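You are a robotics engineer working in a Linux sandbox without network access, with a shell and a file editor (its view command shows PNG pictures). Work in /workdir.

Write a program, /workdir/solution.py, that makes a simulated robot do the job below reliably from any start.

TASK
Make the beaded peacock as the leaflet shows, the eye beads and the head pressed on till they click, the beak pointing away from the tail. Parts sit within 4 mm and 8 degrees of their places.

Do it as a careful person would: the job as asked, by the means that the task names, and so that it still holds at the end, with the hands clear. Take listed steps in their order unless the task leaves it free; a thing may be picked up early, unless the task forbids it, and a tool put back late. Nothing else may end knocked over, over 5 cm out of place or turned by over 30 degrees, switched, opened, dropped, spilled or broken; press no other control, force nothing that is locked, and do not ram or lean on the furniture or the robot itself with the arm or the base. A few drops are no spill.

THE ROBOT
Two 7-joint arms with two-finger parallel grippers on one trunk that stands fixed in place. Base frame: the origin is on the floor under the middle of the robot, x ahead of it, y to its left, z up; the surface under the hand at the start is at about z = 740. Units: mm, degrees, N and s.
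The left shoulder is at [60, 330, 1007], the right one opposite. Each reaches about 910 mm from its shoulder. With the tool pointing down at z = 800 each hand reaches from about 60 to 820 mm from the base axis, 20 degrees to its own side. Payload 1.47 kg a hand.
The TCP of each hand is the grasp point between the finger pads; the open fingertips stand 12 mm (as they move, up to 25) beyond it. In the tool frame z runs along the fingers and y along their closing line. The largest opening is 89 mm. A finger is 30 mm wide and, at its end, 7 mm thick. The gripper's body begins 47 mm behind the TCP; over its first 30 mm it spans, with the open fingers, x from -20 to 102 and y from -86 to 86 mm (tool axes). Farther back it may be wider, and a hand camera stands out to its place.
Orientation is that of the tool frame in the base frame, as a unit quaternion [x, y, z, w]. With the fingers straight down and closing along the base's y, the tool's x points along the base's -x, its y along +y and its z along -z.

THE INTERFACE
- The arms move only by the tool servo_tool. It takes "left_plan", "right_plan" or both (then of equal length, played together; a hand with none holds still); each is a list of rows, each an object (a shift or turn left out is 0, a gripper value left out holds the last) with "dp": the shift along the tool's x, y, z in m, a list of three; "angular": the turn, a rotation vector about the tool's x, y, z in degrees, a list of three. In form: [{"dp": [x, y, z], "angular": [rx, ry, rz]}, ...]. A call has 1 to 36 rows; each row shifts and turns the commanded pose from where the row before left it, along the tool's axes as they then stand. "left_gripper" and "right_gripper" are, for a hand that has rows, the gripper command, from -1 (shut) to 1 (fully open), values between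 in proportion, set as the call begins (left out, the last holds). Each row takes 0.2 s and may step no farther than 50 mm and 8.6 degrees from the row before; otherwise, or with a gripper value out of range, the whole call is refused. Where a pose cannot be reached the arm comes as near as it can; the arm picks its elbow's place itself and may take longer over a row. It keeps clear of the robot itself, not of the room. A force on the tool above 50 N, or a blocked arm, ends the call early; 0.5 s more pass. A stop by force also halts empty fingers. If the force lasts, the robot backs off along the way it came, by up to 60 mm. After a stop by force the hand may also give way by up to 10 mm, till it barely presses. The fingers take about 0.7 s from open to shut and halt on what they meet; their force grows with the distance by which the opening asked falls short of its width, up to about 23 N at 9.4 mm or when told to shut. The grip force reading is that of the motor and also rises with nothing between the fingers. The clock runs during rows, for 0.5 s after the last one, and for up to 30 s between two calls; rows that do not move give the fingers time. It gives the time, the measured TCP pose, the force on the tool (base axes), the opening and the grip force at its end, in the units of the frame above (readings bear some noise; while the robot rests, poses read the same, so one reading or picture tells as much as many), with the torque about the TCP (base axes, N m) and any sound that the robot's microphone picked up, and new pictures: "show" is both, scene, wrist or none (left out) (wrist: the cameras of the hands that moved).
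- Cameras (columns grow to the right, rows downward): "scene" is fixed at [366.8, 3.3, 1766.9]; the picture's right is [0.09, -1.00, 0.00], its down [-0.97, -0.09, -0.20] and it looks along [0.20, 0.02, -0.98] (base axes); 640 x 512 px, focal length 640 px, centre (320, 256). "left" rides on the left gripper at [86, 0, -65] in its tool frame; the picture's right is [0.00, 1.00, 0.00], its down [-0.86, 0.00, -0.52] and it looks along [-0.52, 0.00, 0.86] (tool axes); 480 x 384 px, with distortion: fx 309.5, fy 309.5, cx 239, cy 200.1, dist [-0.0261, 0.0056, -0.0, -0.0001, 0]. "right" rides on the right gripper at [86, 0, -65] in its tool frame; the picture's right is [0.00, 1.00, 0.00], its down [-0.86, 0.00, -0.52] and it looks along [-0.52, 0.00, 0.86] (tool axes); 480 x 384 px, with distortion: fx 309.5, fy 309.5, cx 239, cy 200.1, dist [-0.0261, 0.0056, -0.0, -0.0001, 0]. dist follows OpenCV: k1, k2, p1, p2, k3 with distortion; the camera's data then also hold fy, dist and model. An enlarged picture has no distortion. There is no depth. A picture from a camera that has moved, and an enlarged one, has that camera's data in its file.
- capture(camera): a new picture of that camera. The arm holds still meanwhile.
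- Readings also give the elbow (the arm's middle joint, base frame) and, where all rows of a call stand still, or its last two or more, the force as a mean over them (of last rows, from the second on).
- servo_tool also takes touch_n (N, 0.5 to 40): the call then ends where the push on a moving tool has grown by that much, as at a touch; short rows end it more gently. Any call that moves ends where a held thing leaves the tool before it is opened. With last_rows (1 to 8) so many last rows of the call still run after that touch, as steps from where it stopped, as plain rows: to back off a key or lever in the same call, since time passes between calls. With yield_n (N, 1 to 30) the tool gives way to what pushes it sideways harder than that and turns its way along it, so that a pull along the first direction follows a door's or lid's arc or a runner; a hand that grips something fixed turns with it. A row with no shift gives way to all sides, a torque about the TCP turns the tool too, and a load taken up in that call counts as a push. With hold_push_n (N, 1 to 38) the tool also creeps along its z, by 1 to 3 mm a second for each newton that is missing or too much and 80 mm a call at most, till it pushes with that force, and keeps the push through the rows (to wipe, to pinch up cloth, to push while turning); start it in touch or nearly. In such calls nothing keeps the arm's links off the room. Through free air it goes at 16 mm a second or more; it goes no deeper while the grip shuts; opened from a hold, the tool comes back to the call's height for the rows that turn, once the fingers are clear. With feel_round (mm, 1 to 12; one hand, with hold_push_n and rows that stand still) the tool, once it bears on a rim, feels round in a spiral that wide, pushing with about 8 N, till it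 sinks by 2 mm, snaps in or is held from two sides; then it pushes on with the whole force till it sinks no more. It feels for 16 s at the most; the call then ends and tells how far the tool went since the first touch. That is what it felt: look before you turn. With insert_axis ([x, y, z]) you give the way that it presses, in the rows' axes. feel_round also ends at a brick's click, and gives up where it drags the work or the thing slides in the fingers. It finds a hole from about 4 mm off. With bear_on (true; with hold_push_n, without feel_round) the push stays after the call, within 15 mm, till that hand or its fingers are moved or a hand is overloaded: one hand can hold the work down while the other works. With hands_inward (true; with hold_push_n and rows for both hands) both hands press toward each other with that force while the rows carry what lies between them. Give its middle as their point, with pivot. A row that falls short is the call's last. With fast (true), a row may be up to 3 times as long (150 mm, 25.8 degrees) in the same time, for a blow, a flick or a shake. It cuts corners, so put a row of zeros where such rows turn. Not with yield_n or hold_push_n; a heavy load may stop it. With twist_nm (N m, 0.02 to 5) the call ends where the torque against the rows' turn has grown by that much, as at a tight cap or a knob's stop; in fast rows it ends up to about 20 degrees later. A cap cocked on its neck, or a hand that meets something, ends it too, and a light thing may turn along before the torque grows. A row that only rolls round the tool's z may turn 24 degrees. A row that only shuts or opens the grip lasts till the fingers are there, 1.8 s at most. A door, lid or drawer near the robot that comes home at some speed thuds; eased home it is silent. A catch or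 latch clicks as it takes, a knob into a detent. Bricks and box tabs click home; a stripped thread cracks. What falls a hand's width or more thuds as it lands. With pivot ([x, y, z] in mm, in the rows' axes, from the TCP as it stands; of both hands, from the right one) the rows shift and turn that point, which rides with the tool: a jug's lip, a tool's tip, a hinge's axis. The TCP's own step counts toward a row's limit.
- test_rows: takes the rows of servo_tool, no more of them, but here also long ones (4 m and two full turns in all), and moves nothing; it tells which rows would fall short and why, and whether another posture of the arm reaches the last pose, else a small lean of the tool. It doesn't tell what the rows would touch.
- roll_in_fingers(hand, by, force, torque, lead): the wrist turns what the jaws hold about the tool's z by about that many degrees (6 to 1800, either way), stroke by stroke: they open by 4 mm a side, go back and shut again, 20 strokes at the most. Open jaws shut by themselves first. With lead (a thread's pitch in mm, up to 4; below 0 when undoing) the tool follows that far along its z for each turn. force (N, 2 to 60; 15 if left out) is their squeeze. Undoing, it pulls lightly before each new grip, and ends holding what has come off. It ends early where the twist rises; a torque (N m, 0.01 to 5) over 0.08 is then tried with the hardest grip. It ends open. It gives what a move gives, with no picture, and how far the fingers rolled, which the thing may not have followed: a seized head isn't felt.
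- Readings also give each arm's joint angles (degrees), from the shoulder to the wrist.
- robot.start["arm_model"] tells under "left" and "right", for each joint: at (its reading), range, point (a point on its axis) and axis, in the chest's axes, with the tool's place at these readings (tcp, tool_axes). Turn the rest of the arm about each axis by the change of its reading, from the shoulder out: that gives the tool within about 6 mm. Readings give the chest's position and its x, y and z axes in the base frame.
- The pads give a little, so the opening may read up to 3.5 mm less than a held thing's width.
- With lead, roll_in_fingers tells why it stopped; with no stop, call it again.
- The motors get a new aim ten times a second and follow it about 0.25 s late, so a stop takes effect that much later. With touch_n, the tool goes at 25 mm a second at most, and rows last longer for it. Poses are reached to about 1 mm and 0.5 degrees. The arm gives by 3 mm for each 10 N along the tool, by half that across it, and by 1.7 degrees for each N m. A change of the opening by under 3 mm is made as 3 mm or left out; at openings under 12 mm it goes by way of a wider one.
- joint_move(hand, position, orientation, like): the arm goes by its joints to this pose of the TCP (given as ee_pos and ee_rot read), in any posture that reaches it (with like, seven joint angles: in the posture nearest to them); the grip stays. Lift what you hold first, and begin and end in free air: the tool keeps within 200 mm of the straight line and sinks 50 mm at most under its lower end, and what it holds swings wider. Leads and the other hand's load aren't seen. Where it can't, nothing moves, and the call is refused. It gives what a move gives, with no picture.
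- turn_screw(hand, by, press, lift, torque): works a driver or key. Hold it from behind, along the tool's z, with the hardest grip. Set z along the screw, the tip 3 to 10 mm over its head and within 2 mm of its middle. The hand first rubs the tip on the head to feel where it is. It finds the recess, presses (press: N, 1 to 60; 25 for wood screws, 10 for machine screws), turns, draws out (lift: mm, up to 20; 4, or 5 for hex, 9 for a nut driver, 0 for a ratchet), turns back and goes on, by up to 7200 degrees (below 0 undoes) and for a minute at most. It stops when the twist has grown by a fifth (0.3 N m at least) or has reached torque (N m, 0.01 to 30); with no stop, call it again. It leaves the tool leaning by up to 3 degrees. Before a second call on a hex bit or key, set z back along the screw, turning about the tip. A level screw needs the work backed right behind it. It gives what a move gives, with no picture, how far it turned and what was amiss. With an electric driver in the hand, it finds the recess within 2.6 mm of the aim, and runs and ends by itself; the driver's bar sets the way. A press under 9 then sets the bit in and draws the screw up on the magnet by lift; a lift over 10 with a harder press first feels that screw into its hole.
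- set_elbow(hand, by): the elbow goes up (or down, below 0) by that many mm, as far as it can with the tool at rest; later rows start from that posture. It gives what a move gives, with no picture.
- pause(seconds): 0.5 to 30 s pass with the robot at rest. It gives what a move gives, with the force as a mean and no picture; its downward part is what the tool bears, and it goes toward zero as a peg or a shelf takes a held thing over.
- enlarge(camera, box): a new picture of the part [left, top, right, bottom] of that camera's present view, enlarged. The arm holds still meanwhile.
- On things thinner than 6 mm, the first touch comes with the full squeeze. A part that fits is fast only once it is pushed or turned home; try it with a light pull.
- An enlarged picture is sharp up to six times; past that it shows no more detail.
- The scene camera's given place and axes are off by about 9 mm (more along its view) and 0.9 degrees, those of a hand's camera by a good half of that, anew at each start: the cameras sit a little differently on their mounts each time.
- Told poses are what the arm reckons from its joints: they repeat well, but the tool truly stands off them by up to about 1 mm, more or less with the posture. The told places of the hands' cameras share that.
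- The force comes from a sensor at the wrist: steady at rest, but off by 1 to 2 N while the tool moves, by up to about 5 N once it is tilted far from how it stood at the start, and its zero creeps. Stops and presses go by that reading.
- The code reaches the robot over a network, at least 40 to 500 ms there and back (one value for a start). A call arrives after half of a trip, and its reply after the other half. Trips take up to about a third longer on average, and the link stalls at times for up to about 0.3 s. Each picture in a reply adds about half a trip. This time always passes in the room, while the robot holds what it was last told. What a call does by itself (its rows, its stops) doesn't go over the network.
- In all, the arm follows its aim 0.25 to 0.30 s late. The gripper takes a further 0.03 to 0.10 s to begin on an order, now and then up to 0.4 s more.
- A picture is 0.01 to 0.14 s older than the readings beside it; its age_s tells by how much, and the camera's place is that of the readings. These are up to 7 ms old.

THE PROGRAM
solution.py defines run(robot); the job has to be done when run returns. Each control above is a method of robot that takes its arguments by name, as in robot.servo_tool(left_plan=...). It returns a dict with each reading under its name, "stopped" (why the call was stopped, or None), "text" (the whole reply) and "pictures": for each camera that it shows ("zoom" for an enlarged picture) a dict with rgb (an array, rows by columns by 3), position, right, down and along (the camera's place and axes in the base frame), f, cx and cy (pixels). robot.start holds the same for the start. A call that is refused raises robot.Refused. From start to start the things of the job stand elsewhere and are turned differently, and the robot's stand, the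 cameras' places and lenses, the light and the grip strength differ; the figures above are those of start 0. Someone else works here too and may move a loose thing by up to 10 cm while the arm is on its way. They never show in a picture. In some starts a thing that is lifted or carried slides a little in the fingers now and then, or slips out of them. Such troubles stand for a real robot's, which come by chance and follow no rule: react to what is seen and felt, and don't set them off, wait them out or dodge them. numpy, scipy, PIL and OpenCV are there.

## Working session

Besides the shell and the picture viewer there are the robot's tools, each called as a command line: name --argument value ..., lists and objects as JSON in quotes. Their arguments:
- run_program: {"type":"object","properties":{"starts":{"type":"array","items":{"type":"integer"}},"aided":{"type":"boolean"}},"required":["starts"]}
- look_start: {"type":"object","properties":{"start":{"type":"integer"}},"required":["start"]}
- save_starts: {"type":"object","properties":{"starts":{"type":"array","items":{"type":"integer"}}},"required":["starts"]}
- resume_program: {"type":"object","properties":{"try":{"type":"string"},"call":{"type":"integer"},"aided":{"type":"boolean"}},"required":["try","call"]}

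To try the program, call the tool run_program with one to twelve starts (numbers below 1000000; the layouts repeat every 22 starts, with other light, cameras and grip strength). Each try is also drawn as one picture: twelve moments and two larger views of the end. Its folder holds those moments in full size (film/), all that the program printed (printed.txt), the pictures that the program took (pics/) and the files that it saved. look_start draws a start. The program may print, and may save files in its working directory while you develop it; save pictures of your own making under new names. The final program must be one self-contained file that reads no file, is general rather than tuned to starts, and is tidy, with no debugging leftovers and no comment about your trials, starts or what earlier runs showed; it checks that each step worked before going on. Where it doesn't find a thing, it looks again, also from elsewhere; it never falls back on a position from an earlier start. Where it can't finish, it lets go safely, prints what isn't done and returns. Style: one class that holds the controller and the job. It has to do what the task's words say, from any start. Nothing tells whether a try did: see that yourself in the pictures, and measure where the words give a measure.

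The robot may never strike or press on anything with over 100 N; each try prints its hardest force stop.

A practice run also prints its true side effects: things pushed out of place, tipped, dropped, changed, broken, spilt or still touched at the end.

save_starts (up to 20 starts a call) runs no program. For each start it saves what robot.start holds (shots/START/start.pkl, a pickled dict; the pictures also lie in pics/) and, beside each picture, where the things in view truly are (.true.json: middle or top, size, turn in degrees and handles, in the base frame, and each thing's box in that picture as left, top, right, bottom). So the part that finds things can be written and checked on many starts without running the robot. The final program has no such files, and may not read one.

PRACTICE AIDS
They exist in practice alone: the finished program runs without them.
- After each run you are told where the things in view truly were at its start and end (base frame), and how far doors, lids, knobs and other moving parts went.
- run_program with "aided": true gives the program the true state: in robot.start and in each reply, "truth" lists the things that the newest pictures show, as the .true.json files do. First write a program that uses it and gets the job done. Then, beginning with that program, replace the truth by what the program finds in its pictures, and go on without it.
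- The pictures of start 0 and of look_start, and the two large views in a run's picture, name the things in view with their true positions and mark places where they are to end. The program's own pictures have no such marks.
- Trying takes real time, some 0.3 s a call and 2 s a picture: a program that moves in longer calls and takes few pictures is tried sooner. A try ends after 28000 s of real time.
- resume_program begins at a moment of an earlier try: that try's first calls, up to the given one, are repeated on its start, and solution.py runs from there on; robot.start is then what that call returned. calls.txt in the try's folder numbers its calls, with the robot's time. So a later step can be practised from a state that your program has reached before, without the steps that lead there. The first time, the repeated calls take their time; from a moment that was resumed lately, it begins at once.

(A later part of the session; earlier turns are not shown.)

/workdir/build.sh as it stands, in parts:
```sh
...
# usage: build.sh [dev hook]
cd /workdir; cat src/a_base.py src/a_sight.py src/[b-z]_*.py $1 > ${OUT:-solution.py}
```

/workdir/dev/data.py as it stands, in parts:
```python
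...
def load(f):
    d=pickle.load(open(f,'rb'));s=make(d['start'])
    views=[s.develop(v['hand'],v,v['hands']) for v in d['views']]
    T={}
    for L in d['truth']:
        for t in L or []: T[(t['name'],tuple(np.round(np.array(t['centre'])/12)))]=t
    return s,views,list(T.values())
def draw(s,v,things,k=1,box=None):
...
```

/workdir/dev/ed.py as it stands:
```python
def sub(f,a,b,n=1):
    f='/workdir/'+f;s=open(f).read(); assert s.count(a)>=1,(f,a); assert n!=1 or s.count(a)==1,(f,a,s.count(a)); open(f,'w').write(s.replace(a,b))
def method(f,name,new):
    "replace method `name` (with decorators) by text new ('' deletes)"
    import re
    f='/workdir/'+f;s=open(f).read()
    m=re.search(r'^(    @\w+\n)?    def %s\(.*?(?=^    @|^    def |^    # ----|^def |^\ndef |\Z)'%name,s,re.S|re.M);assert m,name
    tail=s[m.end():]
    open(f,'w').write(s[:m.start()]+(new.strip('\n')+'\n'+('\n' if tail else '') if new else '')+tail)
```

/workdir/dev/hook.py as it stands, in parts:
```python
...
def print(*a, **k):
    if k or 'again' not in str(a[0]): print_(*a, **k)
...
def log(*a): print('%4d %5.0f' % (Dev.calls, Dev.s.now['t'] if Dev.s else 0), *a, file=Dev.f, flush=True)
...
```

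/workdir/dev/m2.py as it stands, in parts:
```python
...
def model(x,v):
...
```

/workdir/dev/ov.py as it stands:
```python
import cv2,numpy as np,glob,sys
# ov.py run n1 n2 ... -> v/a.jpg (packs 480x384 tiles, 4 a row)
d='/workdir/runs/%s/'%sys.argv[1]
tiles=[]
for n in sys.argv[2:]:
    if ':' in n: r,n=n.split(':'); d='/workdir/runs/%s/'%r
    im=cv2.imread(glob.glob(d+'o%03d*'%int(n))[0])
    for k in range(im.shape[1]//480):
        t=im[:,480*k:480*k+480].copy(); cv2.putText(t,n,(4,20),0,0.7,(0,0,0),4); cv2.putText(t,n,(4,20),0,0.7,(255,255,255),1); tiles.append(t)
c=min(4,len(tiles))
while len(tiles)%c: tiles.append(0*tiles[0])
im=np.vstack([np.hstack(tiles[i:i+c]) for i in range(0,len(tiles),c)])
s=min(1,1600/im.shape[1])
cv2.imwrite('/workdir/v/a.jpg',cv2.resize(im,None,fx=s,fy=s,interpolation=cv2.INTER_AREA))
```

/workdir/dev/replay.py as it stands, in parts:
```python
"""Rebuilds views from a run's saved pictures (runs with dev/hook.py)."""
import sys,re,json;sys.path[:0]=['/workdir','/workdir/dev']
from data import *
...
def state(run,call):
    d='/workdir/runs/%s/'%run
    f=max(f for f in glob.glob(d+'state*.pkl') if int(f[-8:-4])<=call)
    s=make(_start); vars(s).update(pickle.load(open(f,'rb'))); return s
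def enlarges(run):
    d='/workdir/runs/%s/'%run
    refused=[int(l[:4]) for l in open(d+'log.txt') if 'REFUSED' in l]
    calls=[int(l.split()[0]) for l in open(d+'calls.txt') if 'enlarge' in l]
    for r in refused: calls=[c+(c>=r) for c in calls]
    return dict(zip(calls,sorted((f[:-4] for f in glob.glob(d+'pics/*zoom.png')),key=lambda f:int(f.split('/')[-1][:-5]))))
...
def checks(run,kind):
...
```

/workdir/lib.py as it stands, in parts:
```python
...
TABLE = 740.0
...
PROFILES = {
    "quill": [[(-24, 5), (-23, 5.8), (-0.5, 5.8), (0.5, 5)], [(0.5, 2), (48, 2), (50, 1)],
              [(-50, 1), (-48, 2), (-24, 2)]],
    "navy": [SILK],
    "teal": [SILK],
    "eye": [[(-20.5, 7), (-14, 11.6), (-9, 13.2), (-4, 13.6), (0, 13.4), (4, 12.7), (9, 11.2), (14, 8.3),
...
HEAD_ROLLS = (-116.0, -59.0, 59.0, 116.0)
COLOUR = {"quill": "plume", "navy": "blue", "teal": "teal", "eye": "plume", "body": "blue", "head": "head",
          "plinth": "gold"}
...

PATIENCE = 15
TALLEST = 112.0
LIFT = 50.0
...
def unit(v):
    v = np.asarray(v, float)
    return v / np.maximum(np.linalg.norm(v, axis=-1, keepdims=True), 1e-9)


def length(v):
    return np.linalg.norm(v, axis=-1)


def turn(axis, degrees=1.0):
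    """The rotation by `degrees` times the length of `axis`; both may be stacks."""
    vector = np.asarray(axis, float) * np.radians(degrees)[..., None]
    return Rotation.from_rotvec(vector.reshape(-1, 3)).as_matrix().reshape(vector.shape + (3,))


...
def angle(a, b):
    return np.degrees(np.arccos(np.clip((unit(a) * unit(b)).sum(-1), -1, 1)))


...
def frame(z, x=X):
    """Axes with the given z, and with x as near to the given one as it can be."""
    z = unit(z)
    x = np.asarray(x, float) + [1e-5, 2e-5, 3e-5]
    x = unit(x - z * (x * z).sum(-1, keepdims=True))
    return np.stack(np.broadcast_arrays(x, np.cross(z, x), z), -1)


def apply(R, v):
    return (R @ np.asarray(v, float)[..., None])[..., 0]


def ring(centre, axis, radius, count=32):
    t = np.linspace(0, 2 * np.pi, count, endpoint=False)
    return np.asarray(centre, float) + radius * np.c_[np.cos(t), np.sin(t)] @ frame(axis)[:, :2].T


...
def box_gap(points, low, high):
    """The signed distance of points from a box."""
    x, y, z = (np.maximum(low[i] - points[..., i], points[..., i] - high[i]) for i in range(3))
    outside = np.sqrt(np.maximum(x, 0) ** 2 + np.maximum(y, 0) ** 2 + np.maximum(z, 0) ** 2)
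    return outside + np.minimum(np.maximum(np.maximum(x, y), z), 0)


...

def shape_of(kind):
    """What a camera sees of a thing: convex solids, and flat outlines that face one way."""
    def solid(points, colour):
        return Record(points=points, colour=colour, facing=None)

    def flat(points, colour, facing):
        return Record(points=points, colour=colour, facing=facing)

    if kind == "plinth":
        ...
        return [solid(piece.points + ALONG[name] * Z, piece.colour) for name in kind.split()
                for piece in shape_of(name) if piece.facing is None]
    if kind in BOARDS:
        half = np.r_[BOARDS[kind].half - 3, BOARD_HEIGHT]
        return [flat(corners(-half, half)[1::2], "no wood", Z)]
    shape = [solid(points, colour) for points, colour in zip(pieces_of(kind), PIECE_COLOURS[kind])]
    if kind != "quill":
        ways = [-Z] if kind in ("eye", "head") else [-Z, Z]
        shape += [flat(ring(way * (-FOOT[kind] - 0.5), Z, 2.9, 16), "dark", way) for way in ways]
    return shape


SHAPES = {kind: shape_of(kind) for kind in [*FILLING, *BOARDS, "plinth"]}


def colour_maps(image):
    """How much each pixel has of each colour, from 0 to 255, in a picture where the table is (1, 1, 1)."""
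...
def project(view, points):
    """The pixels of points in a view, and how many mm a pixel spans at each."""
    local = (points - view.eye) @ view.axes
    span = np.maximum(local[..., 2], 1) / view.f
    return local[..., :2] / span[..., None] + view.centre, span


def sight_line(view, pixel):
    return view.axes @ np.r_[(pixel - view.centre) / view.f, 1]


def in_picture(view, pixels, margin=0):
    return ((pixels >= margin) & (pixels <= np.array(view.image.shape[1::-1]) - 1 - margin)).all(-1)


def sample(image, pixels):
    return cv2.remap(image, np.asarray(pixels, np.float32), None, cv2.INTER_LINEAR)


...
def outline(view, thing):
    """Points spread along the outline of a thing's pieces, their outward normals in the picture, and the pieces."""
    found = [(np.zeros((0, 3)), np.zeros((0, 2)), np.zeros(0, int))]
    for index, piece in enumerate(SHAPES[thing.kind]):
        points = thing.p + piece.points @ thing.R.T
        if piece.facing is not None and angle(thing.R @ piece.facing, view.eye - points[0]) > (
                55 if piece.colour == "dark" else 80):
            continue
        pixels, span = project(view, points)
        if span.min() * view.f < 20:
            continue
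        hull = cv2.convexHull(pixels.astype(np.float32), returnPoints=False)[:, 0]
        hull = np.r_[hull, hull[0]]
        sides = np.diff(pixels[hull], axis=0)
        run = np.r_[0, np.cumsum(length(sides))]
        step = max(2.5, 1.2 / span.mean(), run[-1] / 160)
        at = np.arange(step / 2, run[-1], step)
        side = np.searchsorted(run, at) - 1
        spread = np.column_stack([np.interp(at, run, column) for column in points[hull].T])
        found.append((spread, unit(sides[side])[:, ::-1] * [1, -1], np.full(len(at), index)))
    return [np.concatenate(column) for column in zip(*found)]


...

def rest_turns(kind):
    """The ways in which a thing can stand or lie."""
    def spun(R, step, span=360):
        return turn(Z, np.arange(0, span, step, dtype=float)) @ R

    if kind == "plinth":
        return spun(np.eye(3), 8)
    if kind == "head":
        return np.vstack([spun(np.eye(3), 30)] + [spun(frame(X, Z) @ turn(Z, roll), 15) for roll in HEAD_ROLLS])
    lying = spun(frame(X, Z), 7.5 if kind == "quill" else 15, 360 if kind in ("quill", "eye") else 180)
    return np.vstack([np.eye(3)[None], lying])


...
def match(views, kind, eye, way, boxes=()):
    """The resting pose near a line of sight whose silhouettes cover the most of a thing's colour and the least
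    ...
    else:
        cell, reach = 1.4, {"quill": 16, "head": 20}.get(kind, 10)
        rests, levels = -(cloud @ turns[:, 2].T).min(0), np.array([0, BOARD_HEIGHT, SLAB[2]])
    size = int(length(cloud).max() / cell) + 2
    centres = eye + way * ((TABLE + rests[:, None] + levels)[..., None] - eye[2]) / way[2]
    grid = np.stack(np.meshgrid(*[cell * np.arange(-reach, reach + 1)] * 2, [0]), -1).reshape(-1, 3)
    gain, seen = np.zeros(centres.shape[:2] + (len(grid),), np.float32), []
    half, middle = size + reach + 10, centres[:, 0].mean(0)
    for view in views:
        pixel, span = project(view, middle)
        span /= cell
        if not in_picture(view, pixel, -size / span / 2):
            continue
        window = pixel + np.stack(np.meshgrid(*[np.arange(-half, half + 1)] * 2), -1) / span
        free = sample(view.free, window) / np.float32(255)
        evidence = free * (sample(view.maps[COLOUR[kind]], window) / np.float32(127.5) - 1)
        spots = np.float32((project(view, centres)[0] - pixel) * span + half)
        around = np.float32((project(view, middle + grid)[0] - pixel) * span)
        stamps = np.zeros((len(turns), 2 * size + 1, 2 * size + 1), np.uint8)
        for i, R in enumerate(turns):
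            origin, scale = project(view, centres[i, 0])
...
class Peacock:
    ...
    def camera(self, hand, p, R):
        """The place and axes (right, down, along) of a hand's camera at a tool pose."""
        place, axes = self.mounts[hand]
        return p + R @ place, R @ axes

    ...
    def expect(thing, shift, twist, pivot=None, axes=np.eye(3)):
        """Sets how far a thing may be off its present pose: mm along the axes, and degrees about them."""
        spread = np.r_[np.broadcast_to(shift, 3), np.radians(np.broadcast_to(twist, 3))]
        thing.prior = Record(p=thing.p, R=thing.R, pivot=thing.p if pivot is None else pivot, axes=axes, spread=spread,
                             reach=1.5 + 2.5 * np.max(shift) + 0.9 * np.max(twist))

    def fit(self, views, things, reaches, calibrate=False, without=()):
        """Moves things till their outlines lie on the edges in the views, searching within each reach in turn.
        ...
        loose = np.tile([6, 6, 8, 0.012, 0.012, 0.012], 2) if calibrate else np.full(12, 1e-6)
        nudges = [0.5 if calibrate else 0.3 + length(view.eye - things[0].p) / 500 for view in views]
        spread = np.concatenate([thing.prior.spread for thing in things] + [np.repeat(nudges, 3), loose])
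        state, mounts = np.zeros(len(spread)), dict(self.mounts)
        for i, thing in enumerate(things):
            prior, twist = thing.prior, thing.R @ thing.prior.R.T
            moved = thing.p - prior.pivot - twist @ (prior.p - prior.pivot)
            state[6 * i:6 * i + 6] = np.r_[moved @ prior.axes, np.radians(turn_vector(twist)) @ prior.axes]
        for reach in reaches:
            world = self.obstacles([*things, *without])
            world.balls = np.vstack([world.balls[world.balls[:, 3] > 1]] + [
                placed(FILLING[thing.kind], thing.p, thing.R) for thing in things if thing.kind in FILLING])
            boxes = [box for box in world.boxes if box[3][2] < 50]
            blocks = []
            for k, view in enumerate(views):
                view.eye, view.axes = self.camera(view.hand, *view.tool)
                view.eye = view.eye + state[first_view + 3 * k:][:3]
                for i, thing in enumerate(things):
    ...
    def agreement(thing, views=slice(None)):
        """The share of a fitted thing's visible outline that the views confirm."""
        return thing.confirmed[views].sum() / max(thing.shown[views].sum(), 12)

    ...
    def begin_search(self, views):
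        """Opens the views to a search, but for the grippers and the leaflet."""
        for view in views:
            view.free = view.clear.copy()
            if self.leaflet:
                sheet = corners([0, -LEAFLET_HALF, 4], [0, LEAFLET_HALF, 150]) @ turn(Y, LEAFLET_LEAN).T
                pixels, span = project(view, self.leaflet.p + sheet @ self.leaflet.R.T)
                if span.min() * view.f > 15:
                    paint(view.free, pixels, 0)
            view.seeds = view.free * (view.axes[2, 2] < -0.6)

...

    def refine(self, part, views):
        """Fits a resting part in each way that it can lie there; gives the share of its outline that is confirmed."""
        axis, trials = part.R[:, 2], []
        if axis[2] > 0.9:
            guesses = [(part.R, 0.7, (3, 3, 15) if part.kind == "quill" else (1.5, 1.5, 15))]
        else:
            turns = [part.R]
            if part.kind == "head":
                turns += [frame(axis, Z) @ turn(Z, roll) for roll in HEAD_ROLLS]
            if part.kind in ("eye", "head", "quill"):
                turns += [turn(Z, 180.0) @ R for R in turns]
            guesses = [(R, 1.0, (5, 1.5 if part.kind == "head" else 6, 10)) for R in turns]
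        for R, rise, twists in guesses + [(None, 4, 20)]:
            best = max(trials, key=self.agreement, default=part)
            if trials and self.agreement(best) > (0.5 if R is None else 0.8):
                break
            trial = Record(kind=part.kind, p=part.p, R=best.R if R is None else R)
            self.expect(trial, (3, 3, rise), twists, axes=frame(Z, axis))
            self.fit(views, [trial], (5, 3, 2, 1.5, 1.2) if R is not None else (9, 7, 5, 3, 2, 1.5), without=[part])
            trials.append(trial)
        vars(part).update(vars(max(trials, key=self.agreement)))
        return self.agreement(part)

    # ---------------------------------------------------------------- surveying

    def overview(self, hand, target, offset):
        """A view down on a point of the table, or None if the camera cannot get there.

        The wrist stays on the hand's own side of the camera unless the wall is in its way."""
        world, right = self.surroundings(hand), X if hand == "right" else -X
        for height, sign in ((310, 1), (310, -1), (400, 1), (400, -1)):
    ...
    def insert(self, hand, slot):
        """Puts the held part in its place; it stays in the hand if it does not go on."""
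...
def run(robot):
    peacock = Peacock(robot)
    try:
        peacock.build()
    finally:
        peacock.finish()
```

View /workdir/v/a.jpg

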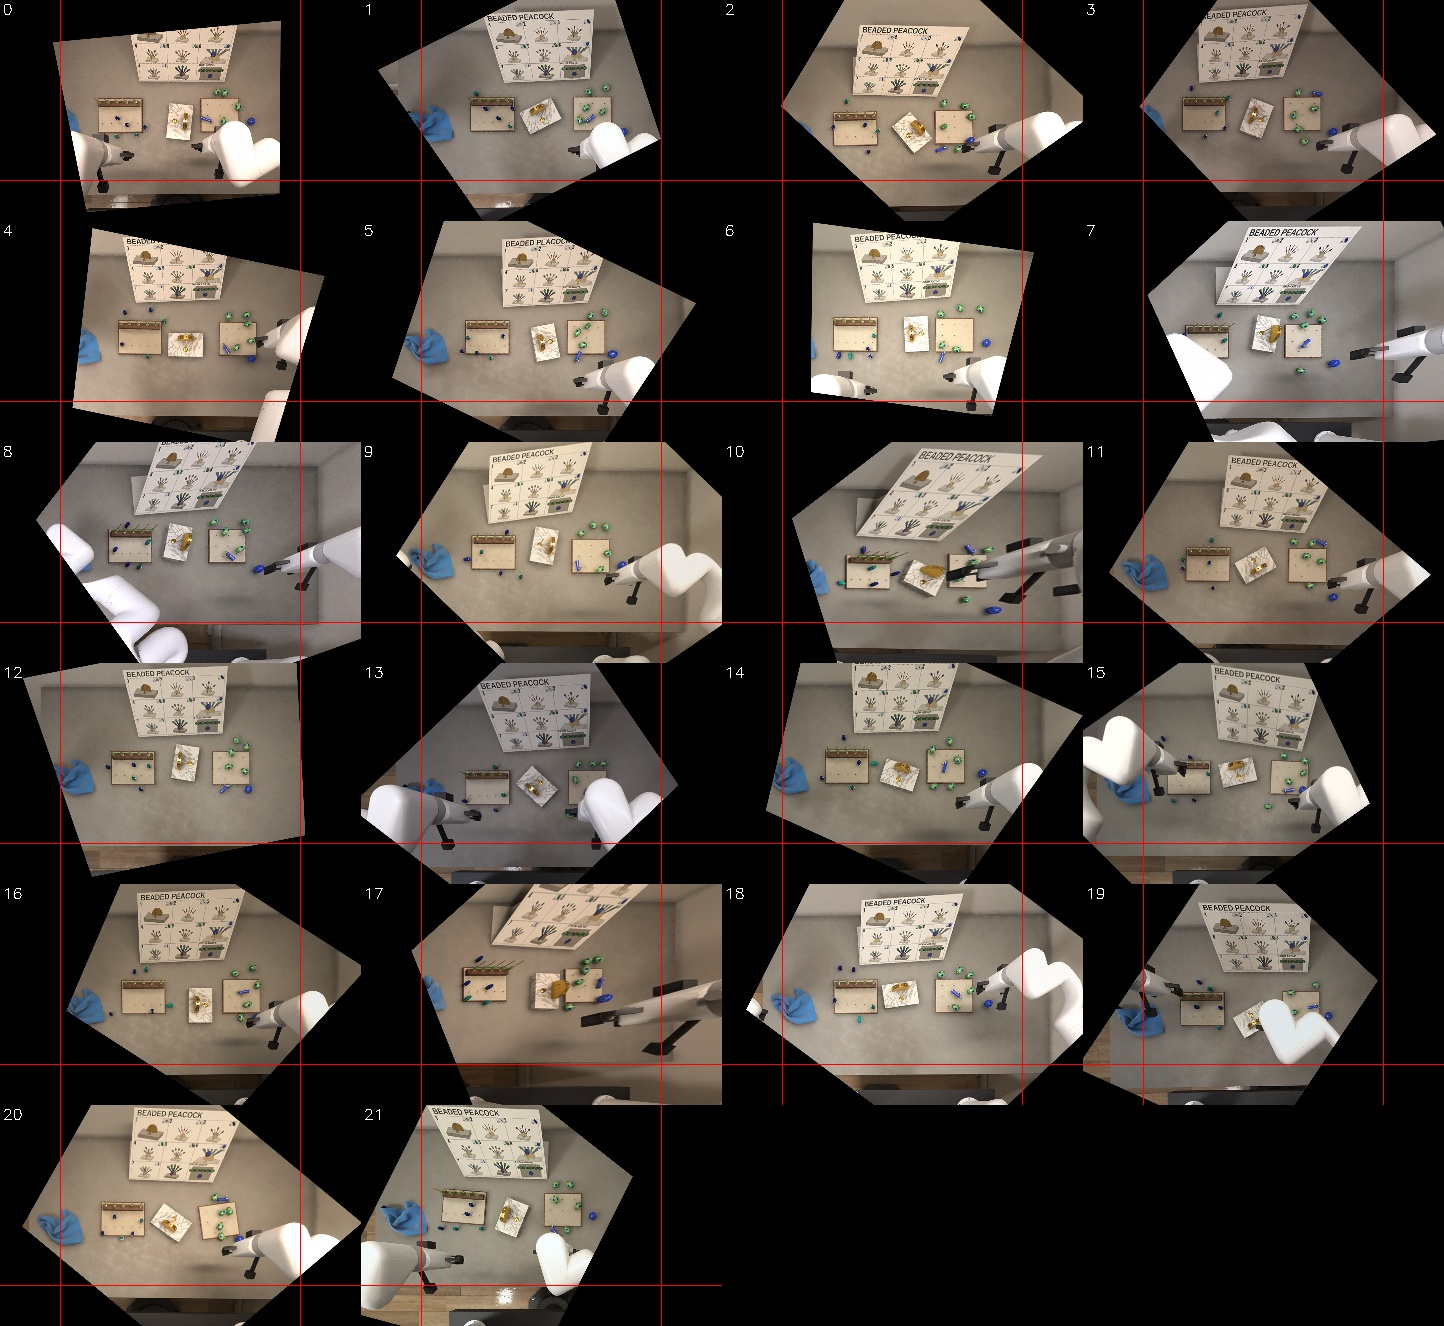

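```bash
cd /workdir && cp -r src src_020
python3 - <<'E'
import sys;sys.path.insert(0,'dev')
from ed import *
sub('src/a_base.py','''COLOUR = {"quill"''','''# An eye bead bears four eyes on green. Their rings are (colour, height of the middle, half height, half angle).
EYE_RINGS = (("gold", -0.4, 13.1, 42.8), ("teal", -2.3, 9.6, 32.1), ("blue", -4.5, 5.3, 18.1))
COLOUR = {"quill"''')
sub('src/a_base.py','''
PATIENCE = 15''','''TABLE_TOP = np.array([300.0, -720.0, TABLE - 1]), np.array([1100.0, 620.0, TABLE + 1])

PATIENCE = 15''')
sub('src/a_sight.py','''def shape_of(kind):''','''def eye_skin(heights, angles):
    """Points on an eye bead, at these heights and these angles round it."""
    radii = np.interp(heights, *np.array(PROFILES["eye"][0]).T)
    return np.c_[radii * np.cos(np.radians(angles)), radii * np.sin(np.radians(angles)), heights]


def eye_pattern():
    """Points all over an eye bead, their normals, and for each of its rolls which colour each point has."""
    heights, angles = (grid.ravel() for grid in np.meshgrid(np.arange(-18, 19, 2.0), np.arange(0, 360, 7.5)))
    rolls, points = np.arange(-45, 45, 7.5), eye_skin(heights, angles)
    around = (angles - rolls[:, None] + 45) % 90 - 45
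    ring_index = sum(np.hypot((heights - middle) / half, around / spread) < 1 for _, middle, half, spread in EYE_RINGS)
    return Record(points=points, normals=unit(points * [1, 1, 0.4]), rolls=rolls,
                  colours=["green"] + [colour for colour, *_ in EYE_RINGS], has=np.eye(4)[ring_index])


def shape_of(kind):''')
sub('src/a_sight.py','''    def flat(points, colour, facing):
        return Record(points=points, colour=colour, facing=facing)
''','''    def flat(points, colour, facing, within=80):
        return Record(points=points, colour=colour, facing=facing, within=within)
''')
sub('src/a_sight.py','''"dark", way) for way in ways]
''','''"dark", way, 55) for way in ways]
    if kind == "eye":
        colour, middle, half, spread = EYE_RINGS[-1]
        across, along, _ = ring(np.zeros(3), Z, 1, 16).T
        spot = eye_skin(middle + half * along, spread * across)
        shape += [flat(spot @ R.T, colour, R[:, 0], 62) for R in turn(Z, np.arange(0, 360, 90.0))]
''')
sub('src/a_sight.py','''"plinth"]}

''','''"plinth"]}
PATTERN = eye_pattern()

''')
sub('src/a_sight.py','''view.eye - points[0]) > (
                55 if piece.colour == "dark" else 80):''','''view.eye - points[0]) > piece.within:''')
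sub('src/a_sight.py','''def sight_line(view, pixel):
    return view.axes @ np.r_[(pixel - view.centre) / view.f, 1]
''','''def sight_line(view, pixels):
    return (pixels - view.centre) / view.f @ view.axes[:, :2].T + view.axes[:, 2]
''')
sub('src/a_sight.py','''def rest_turns(kind):''','''def match_pattern(views, p, R):
    """For a stack of poses of an eye bead: how much of its skin shows its pattern at the best roll, what share
    that is of the skin that shows any of its colours, and that roll."""
    points = p[:, None] + PATTERN.points @ R.transpose(0, 2, 1)
    normals, seen, skin = PATTERN.normals @ R.transpose(0, 2, 1), np.zeros(points.shape[:2] + (4,)), 1e-6
    for view in views:
        pixels, span = project(view, points)
        weight = np.maximum((unit(view.eye - points) * normals).sum(-1) - 0.3, 0) / span * in_picture(view, pixels)
        if weight.any():
            seen += np.dstack([sample(view.maps[name], pixels) for name in PATTERN.colours]) * weight[..., None] / 255
            skin = skin + weight.sum(1)
    matched = np.tensordot(seen, PATTERN.has, ((1, 2), (1, 2)))
    return matched.max(1) / skin, (matched.max(1) + 4) / (seen.sum((1, 2)) + 5), PATTERN.rolls[matched.argmax(1)]


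def search_pattern(views, p):
    """The pose near p at which the views show the most of an eye bead's pattern."""
    heights = np.linspace(-1, 1, 120)
    turns = frame(apply(turn(Z, 137.5 * np.arange(120)), np.c_[np.sqrt(1 - heights ** 2), 0 * heights, heights]))
    places, steps = np.tile(p, (120, 1)), np.vstack([np.zeros(3), np.eye(3), -np.eye(3)])
    for count, step in ((24, 3.0), (16, 3.0), (8, 2.0), (4, 1.5)):
        best = np.argsort(-match_pattern(views, places, turns)[0])[:count]
        places, turns = places[best, None] + step * steps, np.repeat(turns[best], len(steps), 0)
        best = match_pattern(views, places.reshape(-1, 3), turns)[0].reshape(count, -1).argmax(1)
        places, turns = places[np.arange(count), best], turns[::len(steps)]
    best = match_pattern(views, places, turns)[0].argmax()
    return places[best], turns[best]


def rest_turns(kind):''')
sub('src/f_see.py','''        for reach in reaches:
            world =''','''        eyes = [thing for thing in things if thing.kind == "eye"]
        for reach in reaches:
            for eye in eyes if reach >= 3 else ():
                roll = turn(Z, match_pattern(views, eye.p[None], eye.R[None])[2][0])
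                eye.R, eye.prior.R = eye.R @ roll, eye.prior.R @ roll
            world =''')
sub('src/f_see.py','''        for view in views:
            view.eye, view.axes = self.camera(view.hand, *view.tool)

    @staticmethod
    def edges_of''','''        for eye in eyes:
            eye.confirmed *= min(1, match_pattern(views, eye.p[None], eye.R[None])[1][0] / 0.75) ** 2
        for view in views:
            view.eye, view.axes = self.camera(view.hand, *view.tool)

    @staticmethod
    def edges_of''')
sub('src/f_see.py','''            view.seeds = view.free * (view.axes[2, 2] < -0.6)''','''            ways = sight_line(view, np.dstack(np.indices(view.free.shape)[::-1]))
            spots = view.eye + ways * (TABLE - view.eye[2]) / np.minimum(ways[..., 2:], -1e-3)
            view.seeds = view.free * (box_gap(spots, *TABLE_TOP) < 0) * (view.axes[2, 2] < -0.6)''')
sub('src/f_see.py','''"""Opens the views to a search, but for the grippers and the leaflet."""''','''"""Opens the views to a search of the table's top, but for the grippers and the leaflet."""''')
method('src/f_see.py','refine','''
    def refine(self, part, views):
        """Fits a resting part in each way that it can lie there, and then freely, till one fits well.
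        Gives the share of its outline that is confirmed."""
        axis, trials = part.R[:, 2], []

        def attempt(p, R, rise, twists, reaches=(5, 3, 2, 1.5, 1.2)):
            trial = Record(kind=part.kind, p=p, R=R)
            self.expect(trial, (3, 3, rise), twists, axes=frame(Z, axis))
            self.fit(views, [trial], reaches, without=[part])
            trials.append(trial)
            trials.sort(key=self.agreement, reverse=True)
            return self.agreement(trials[0])

        if axis[2] > 0.9:
            share = attempt(part.p, part.R, 0.7, (3, 3, 15) if part.kind == "quill" else (1.5, 1.5, 15))
        else:
            turns = [part.R] + [frame(axis, Z) @ turn(Z, roll) for roll in HEAD_ROLLS if part.kind == "head"]
            turns += [turn(Z, 180.0) @ R for R in turns if part.kind in ("eye", "head", "quill")]
            for R in turns:
                share = attempt(part.p, R, 1.0, (5, 1.5 if part.kind == "head" else 6, 10))
                if share > 0.8:
                    break
        if part.kind == "eye" and share < 0.7:
            share = attempt(*search_pattern(views, trials[0].p), 3, 15)
        if share < 0.5:
            share = attempt(part.p, trials[0].R, 4, 20, (9, 7, 5, 3, 2, 1.5))
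        vars(part).update(vars(trials[0]))
        return share
''')
E
OUT=lib.py ./build.sh; cat >> dev/replay.py <<'E'
def survey_views(s,run,call):
    "views of the last survey before call"
    L=[l for l in open('/workdir/runs/%s/log.txt'%run) if re.match(r'\s*\d+\s+\d+ survey',l) and int(l[:4])<=call]
    a,b=int(L[-2][:4]),int(L[-1][:4]); out=[]
    for c,f in enlarges(run).items():
        j=json.load(open(f+'.json'))
        if a<c<=b and j['f']<330 and j['along'][2]<-0.9: out.append(view(s,run,c,'left' if j['position'][1]>30 else 'right'))
    return out
E
cat > /tmp/t.py <<'E'
import sys;sys.path[:0]=['/workdir/dev']
from replay import *
from multiprocessing import Pool
def job(run):
    out=[]
    for call,hand,p,ag in checks(run,'eye'):
        s=state(run,call);part=min(s.parts,key=lambda q:length(q.p-p))
        if length(part.p-p)>3: continue
        v=view(s,run,call,hand); vs=([] if part.rests else survey_views(s,run,call))+[v]
        R0=part.R;t=time.process_time();a=s.refine(part,vs);t=time.process_time()-t
        m=match_pattern(vs,part.p[None],part.R[None])
        im=cv2.resize(draw(s,v,[part],1,(part.p,240)),(200,200),interpolation=cv2.INTER_AREA)
        for k,tx in enumerate(['%s %d %.2f>%.2f/%.2f'%(run[9:],call,ag,a,s.agreement(part,-1)),'pat %.2f up %.2f z%.0f d%.0f'%(m[1][0],part.R[2,2],part.p[2],angle(R0[:,2],part.R[:,2])),'%.1fs n%d'%(t,len(vs))]): cv2.putText(im,tx,(2,[12,26,196][k]),0,.42,(255,255,255))
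        out.append(im)
    return out
tiles=sum(Pool(4).map(job,[r.split('/')[-1] for r in sorted(glob.glob('/workdir/runs/020_start*'))]),[])
while len(tiles)%9: tiles.append(0*tiles[0])
cv2.imwrite('/workdir/v/a.jpg',np.vstack([np.hstack(tiles[i:i+9]) for i in range(0,len(tiles),9)]))
E
nproc; time python3 /tmp/t.py
```

```text
2
real	0m26.915s
user	0m50.635s
sys	0m1.425s
```

View /workdir/v/a.jpg

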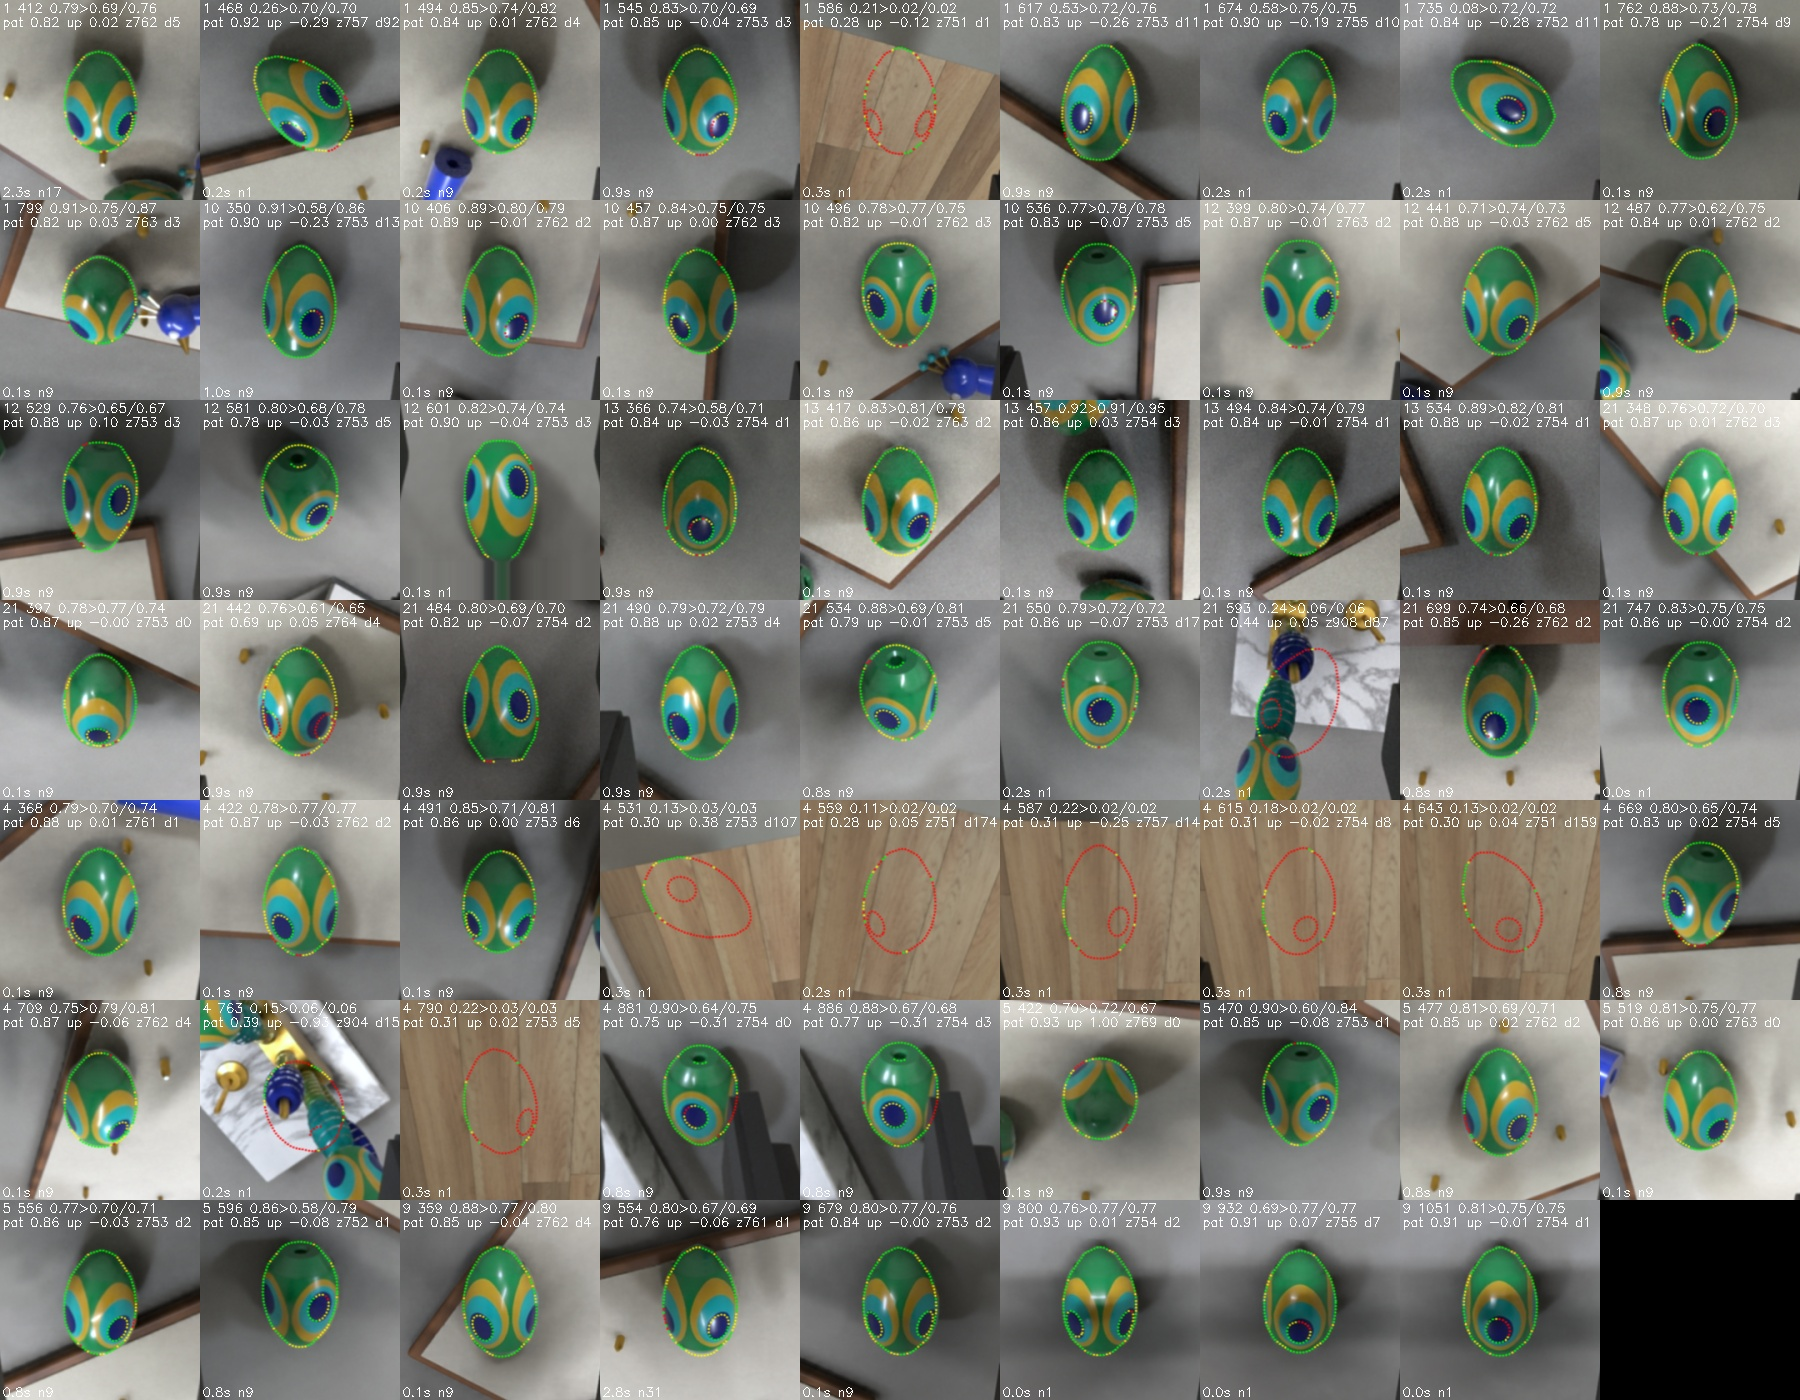

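```bash
cd /workdir && cat > /tmp/t.py <<'E'
import sys;sys.path[:0]=['/workdir/dev']
from replay import *
rows=[];body=[]
for run in [r.split('/')[-1] for r in sorted(glob.glob('/workdir/runs/020_start*'))]:
    for call,hand,p,ag in checks(run,'eye'):
        s=state(run,call);part=min(s.parts,key=lambda q:length(q.p-p))
        if length(part.p-p)>3 or ag<0.7: continue
        v=view(s,run,call,hand); s.refine(part,[v])
        w=Record(balls=np.array([[0,0,0,2.]]),boxes=v.blocks)
        P,ways,off,noise,st=s.edges_of(v,part,w,1.5)
        pts,_,pc=outline(v,part)
        for a,wv,o,q in zip(P,ways,off,st):
            k=pc[np.argmin(length(pts-a))]; l=(a-part.p)@part.R; wl=wv@part.R
            if q<=0: continue
            if k>=2:
                phi=(np.degrees(np.arctan2(l[1],l[0]))+45)%90-45; t=unit(np.cross(Z,l)); r=np.hypot(*l[:2])
                rows.append([wl[2],wl[2]*(l[2]+4.5)/5.3,wl@t*np.radians(phi/18.1)*r,o])
            if k==0: body.append([l[2],o])
rows=np.array(rows);ok=abs(rows[:,3])<1.2
x=np.linalg.lstsq(rows[ok,:3],rows[ok,3],rcond=None)[0];print(x.round(2).tolist(),rows[ok,3].std(),(rows[ok,3]-rows[ok,:3]@x).std())
body=np.array(body)
for h in np.arange(-21,21,2): m=(body[:,0]>=h)&(body[:,0]<h+2);print(h+1,m.sum(),'%.2f %.2f'%(np.median(body[m,1]),body[m,1].std()),end=' | ')
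E
time python3 /tmp/t.py
```

```text
[0.07, 0.51, 1.6] 0.35632949975269046 0.3735650097792693
-20 525 -0.05 0.31 | -18 127 0.08 0.33 | -16 111 0.22 0.41 | -14 350 -0.03 0.47 | -12 120 -0.03 0.36 | -10 190 -0.05 0.31 | -8 188 -0.01 0.33 | -6 108 -0.01 0.33 | -4 202 -0.06 0.35 | -2 115 0.07 0.35 | 0 206 0.12 0.33 | 2 127 0.11 0.27 | 4 189 -0.04 0.32 | 6 128 -0.01 0.27 | 8 199 -0.00 0.30 | 10 207 0.05 0.33 | 12 136 0.08 0.32 | 14 170 -0.02 0.31 | 16 130 -0.09 0.24 | 18 352 -0.08 0.31 | 20 136 0.10 0.22 | 
real	0m6.961s
user	0m7.776s
sys	0m0.163s
```

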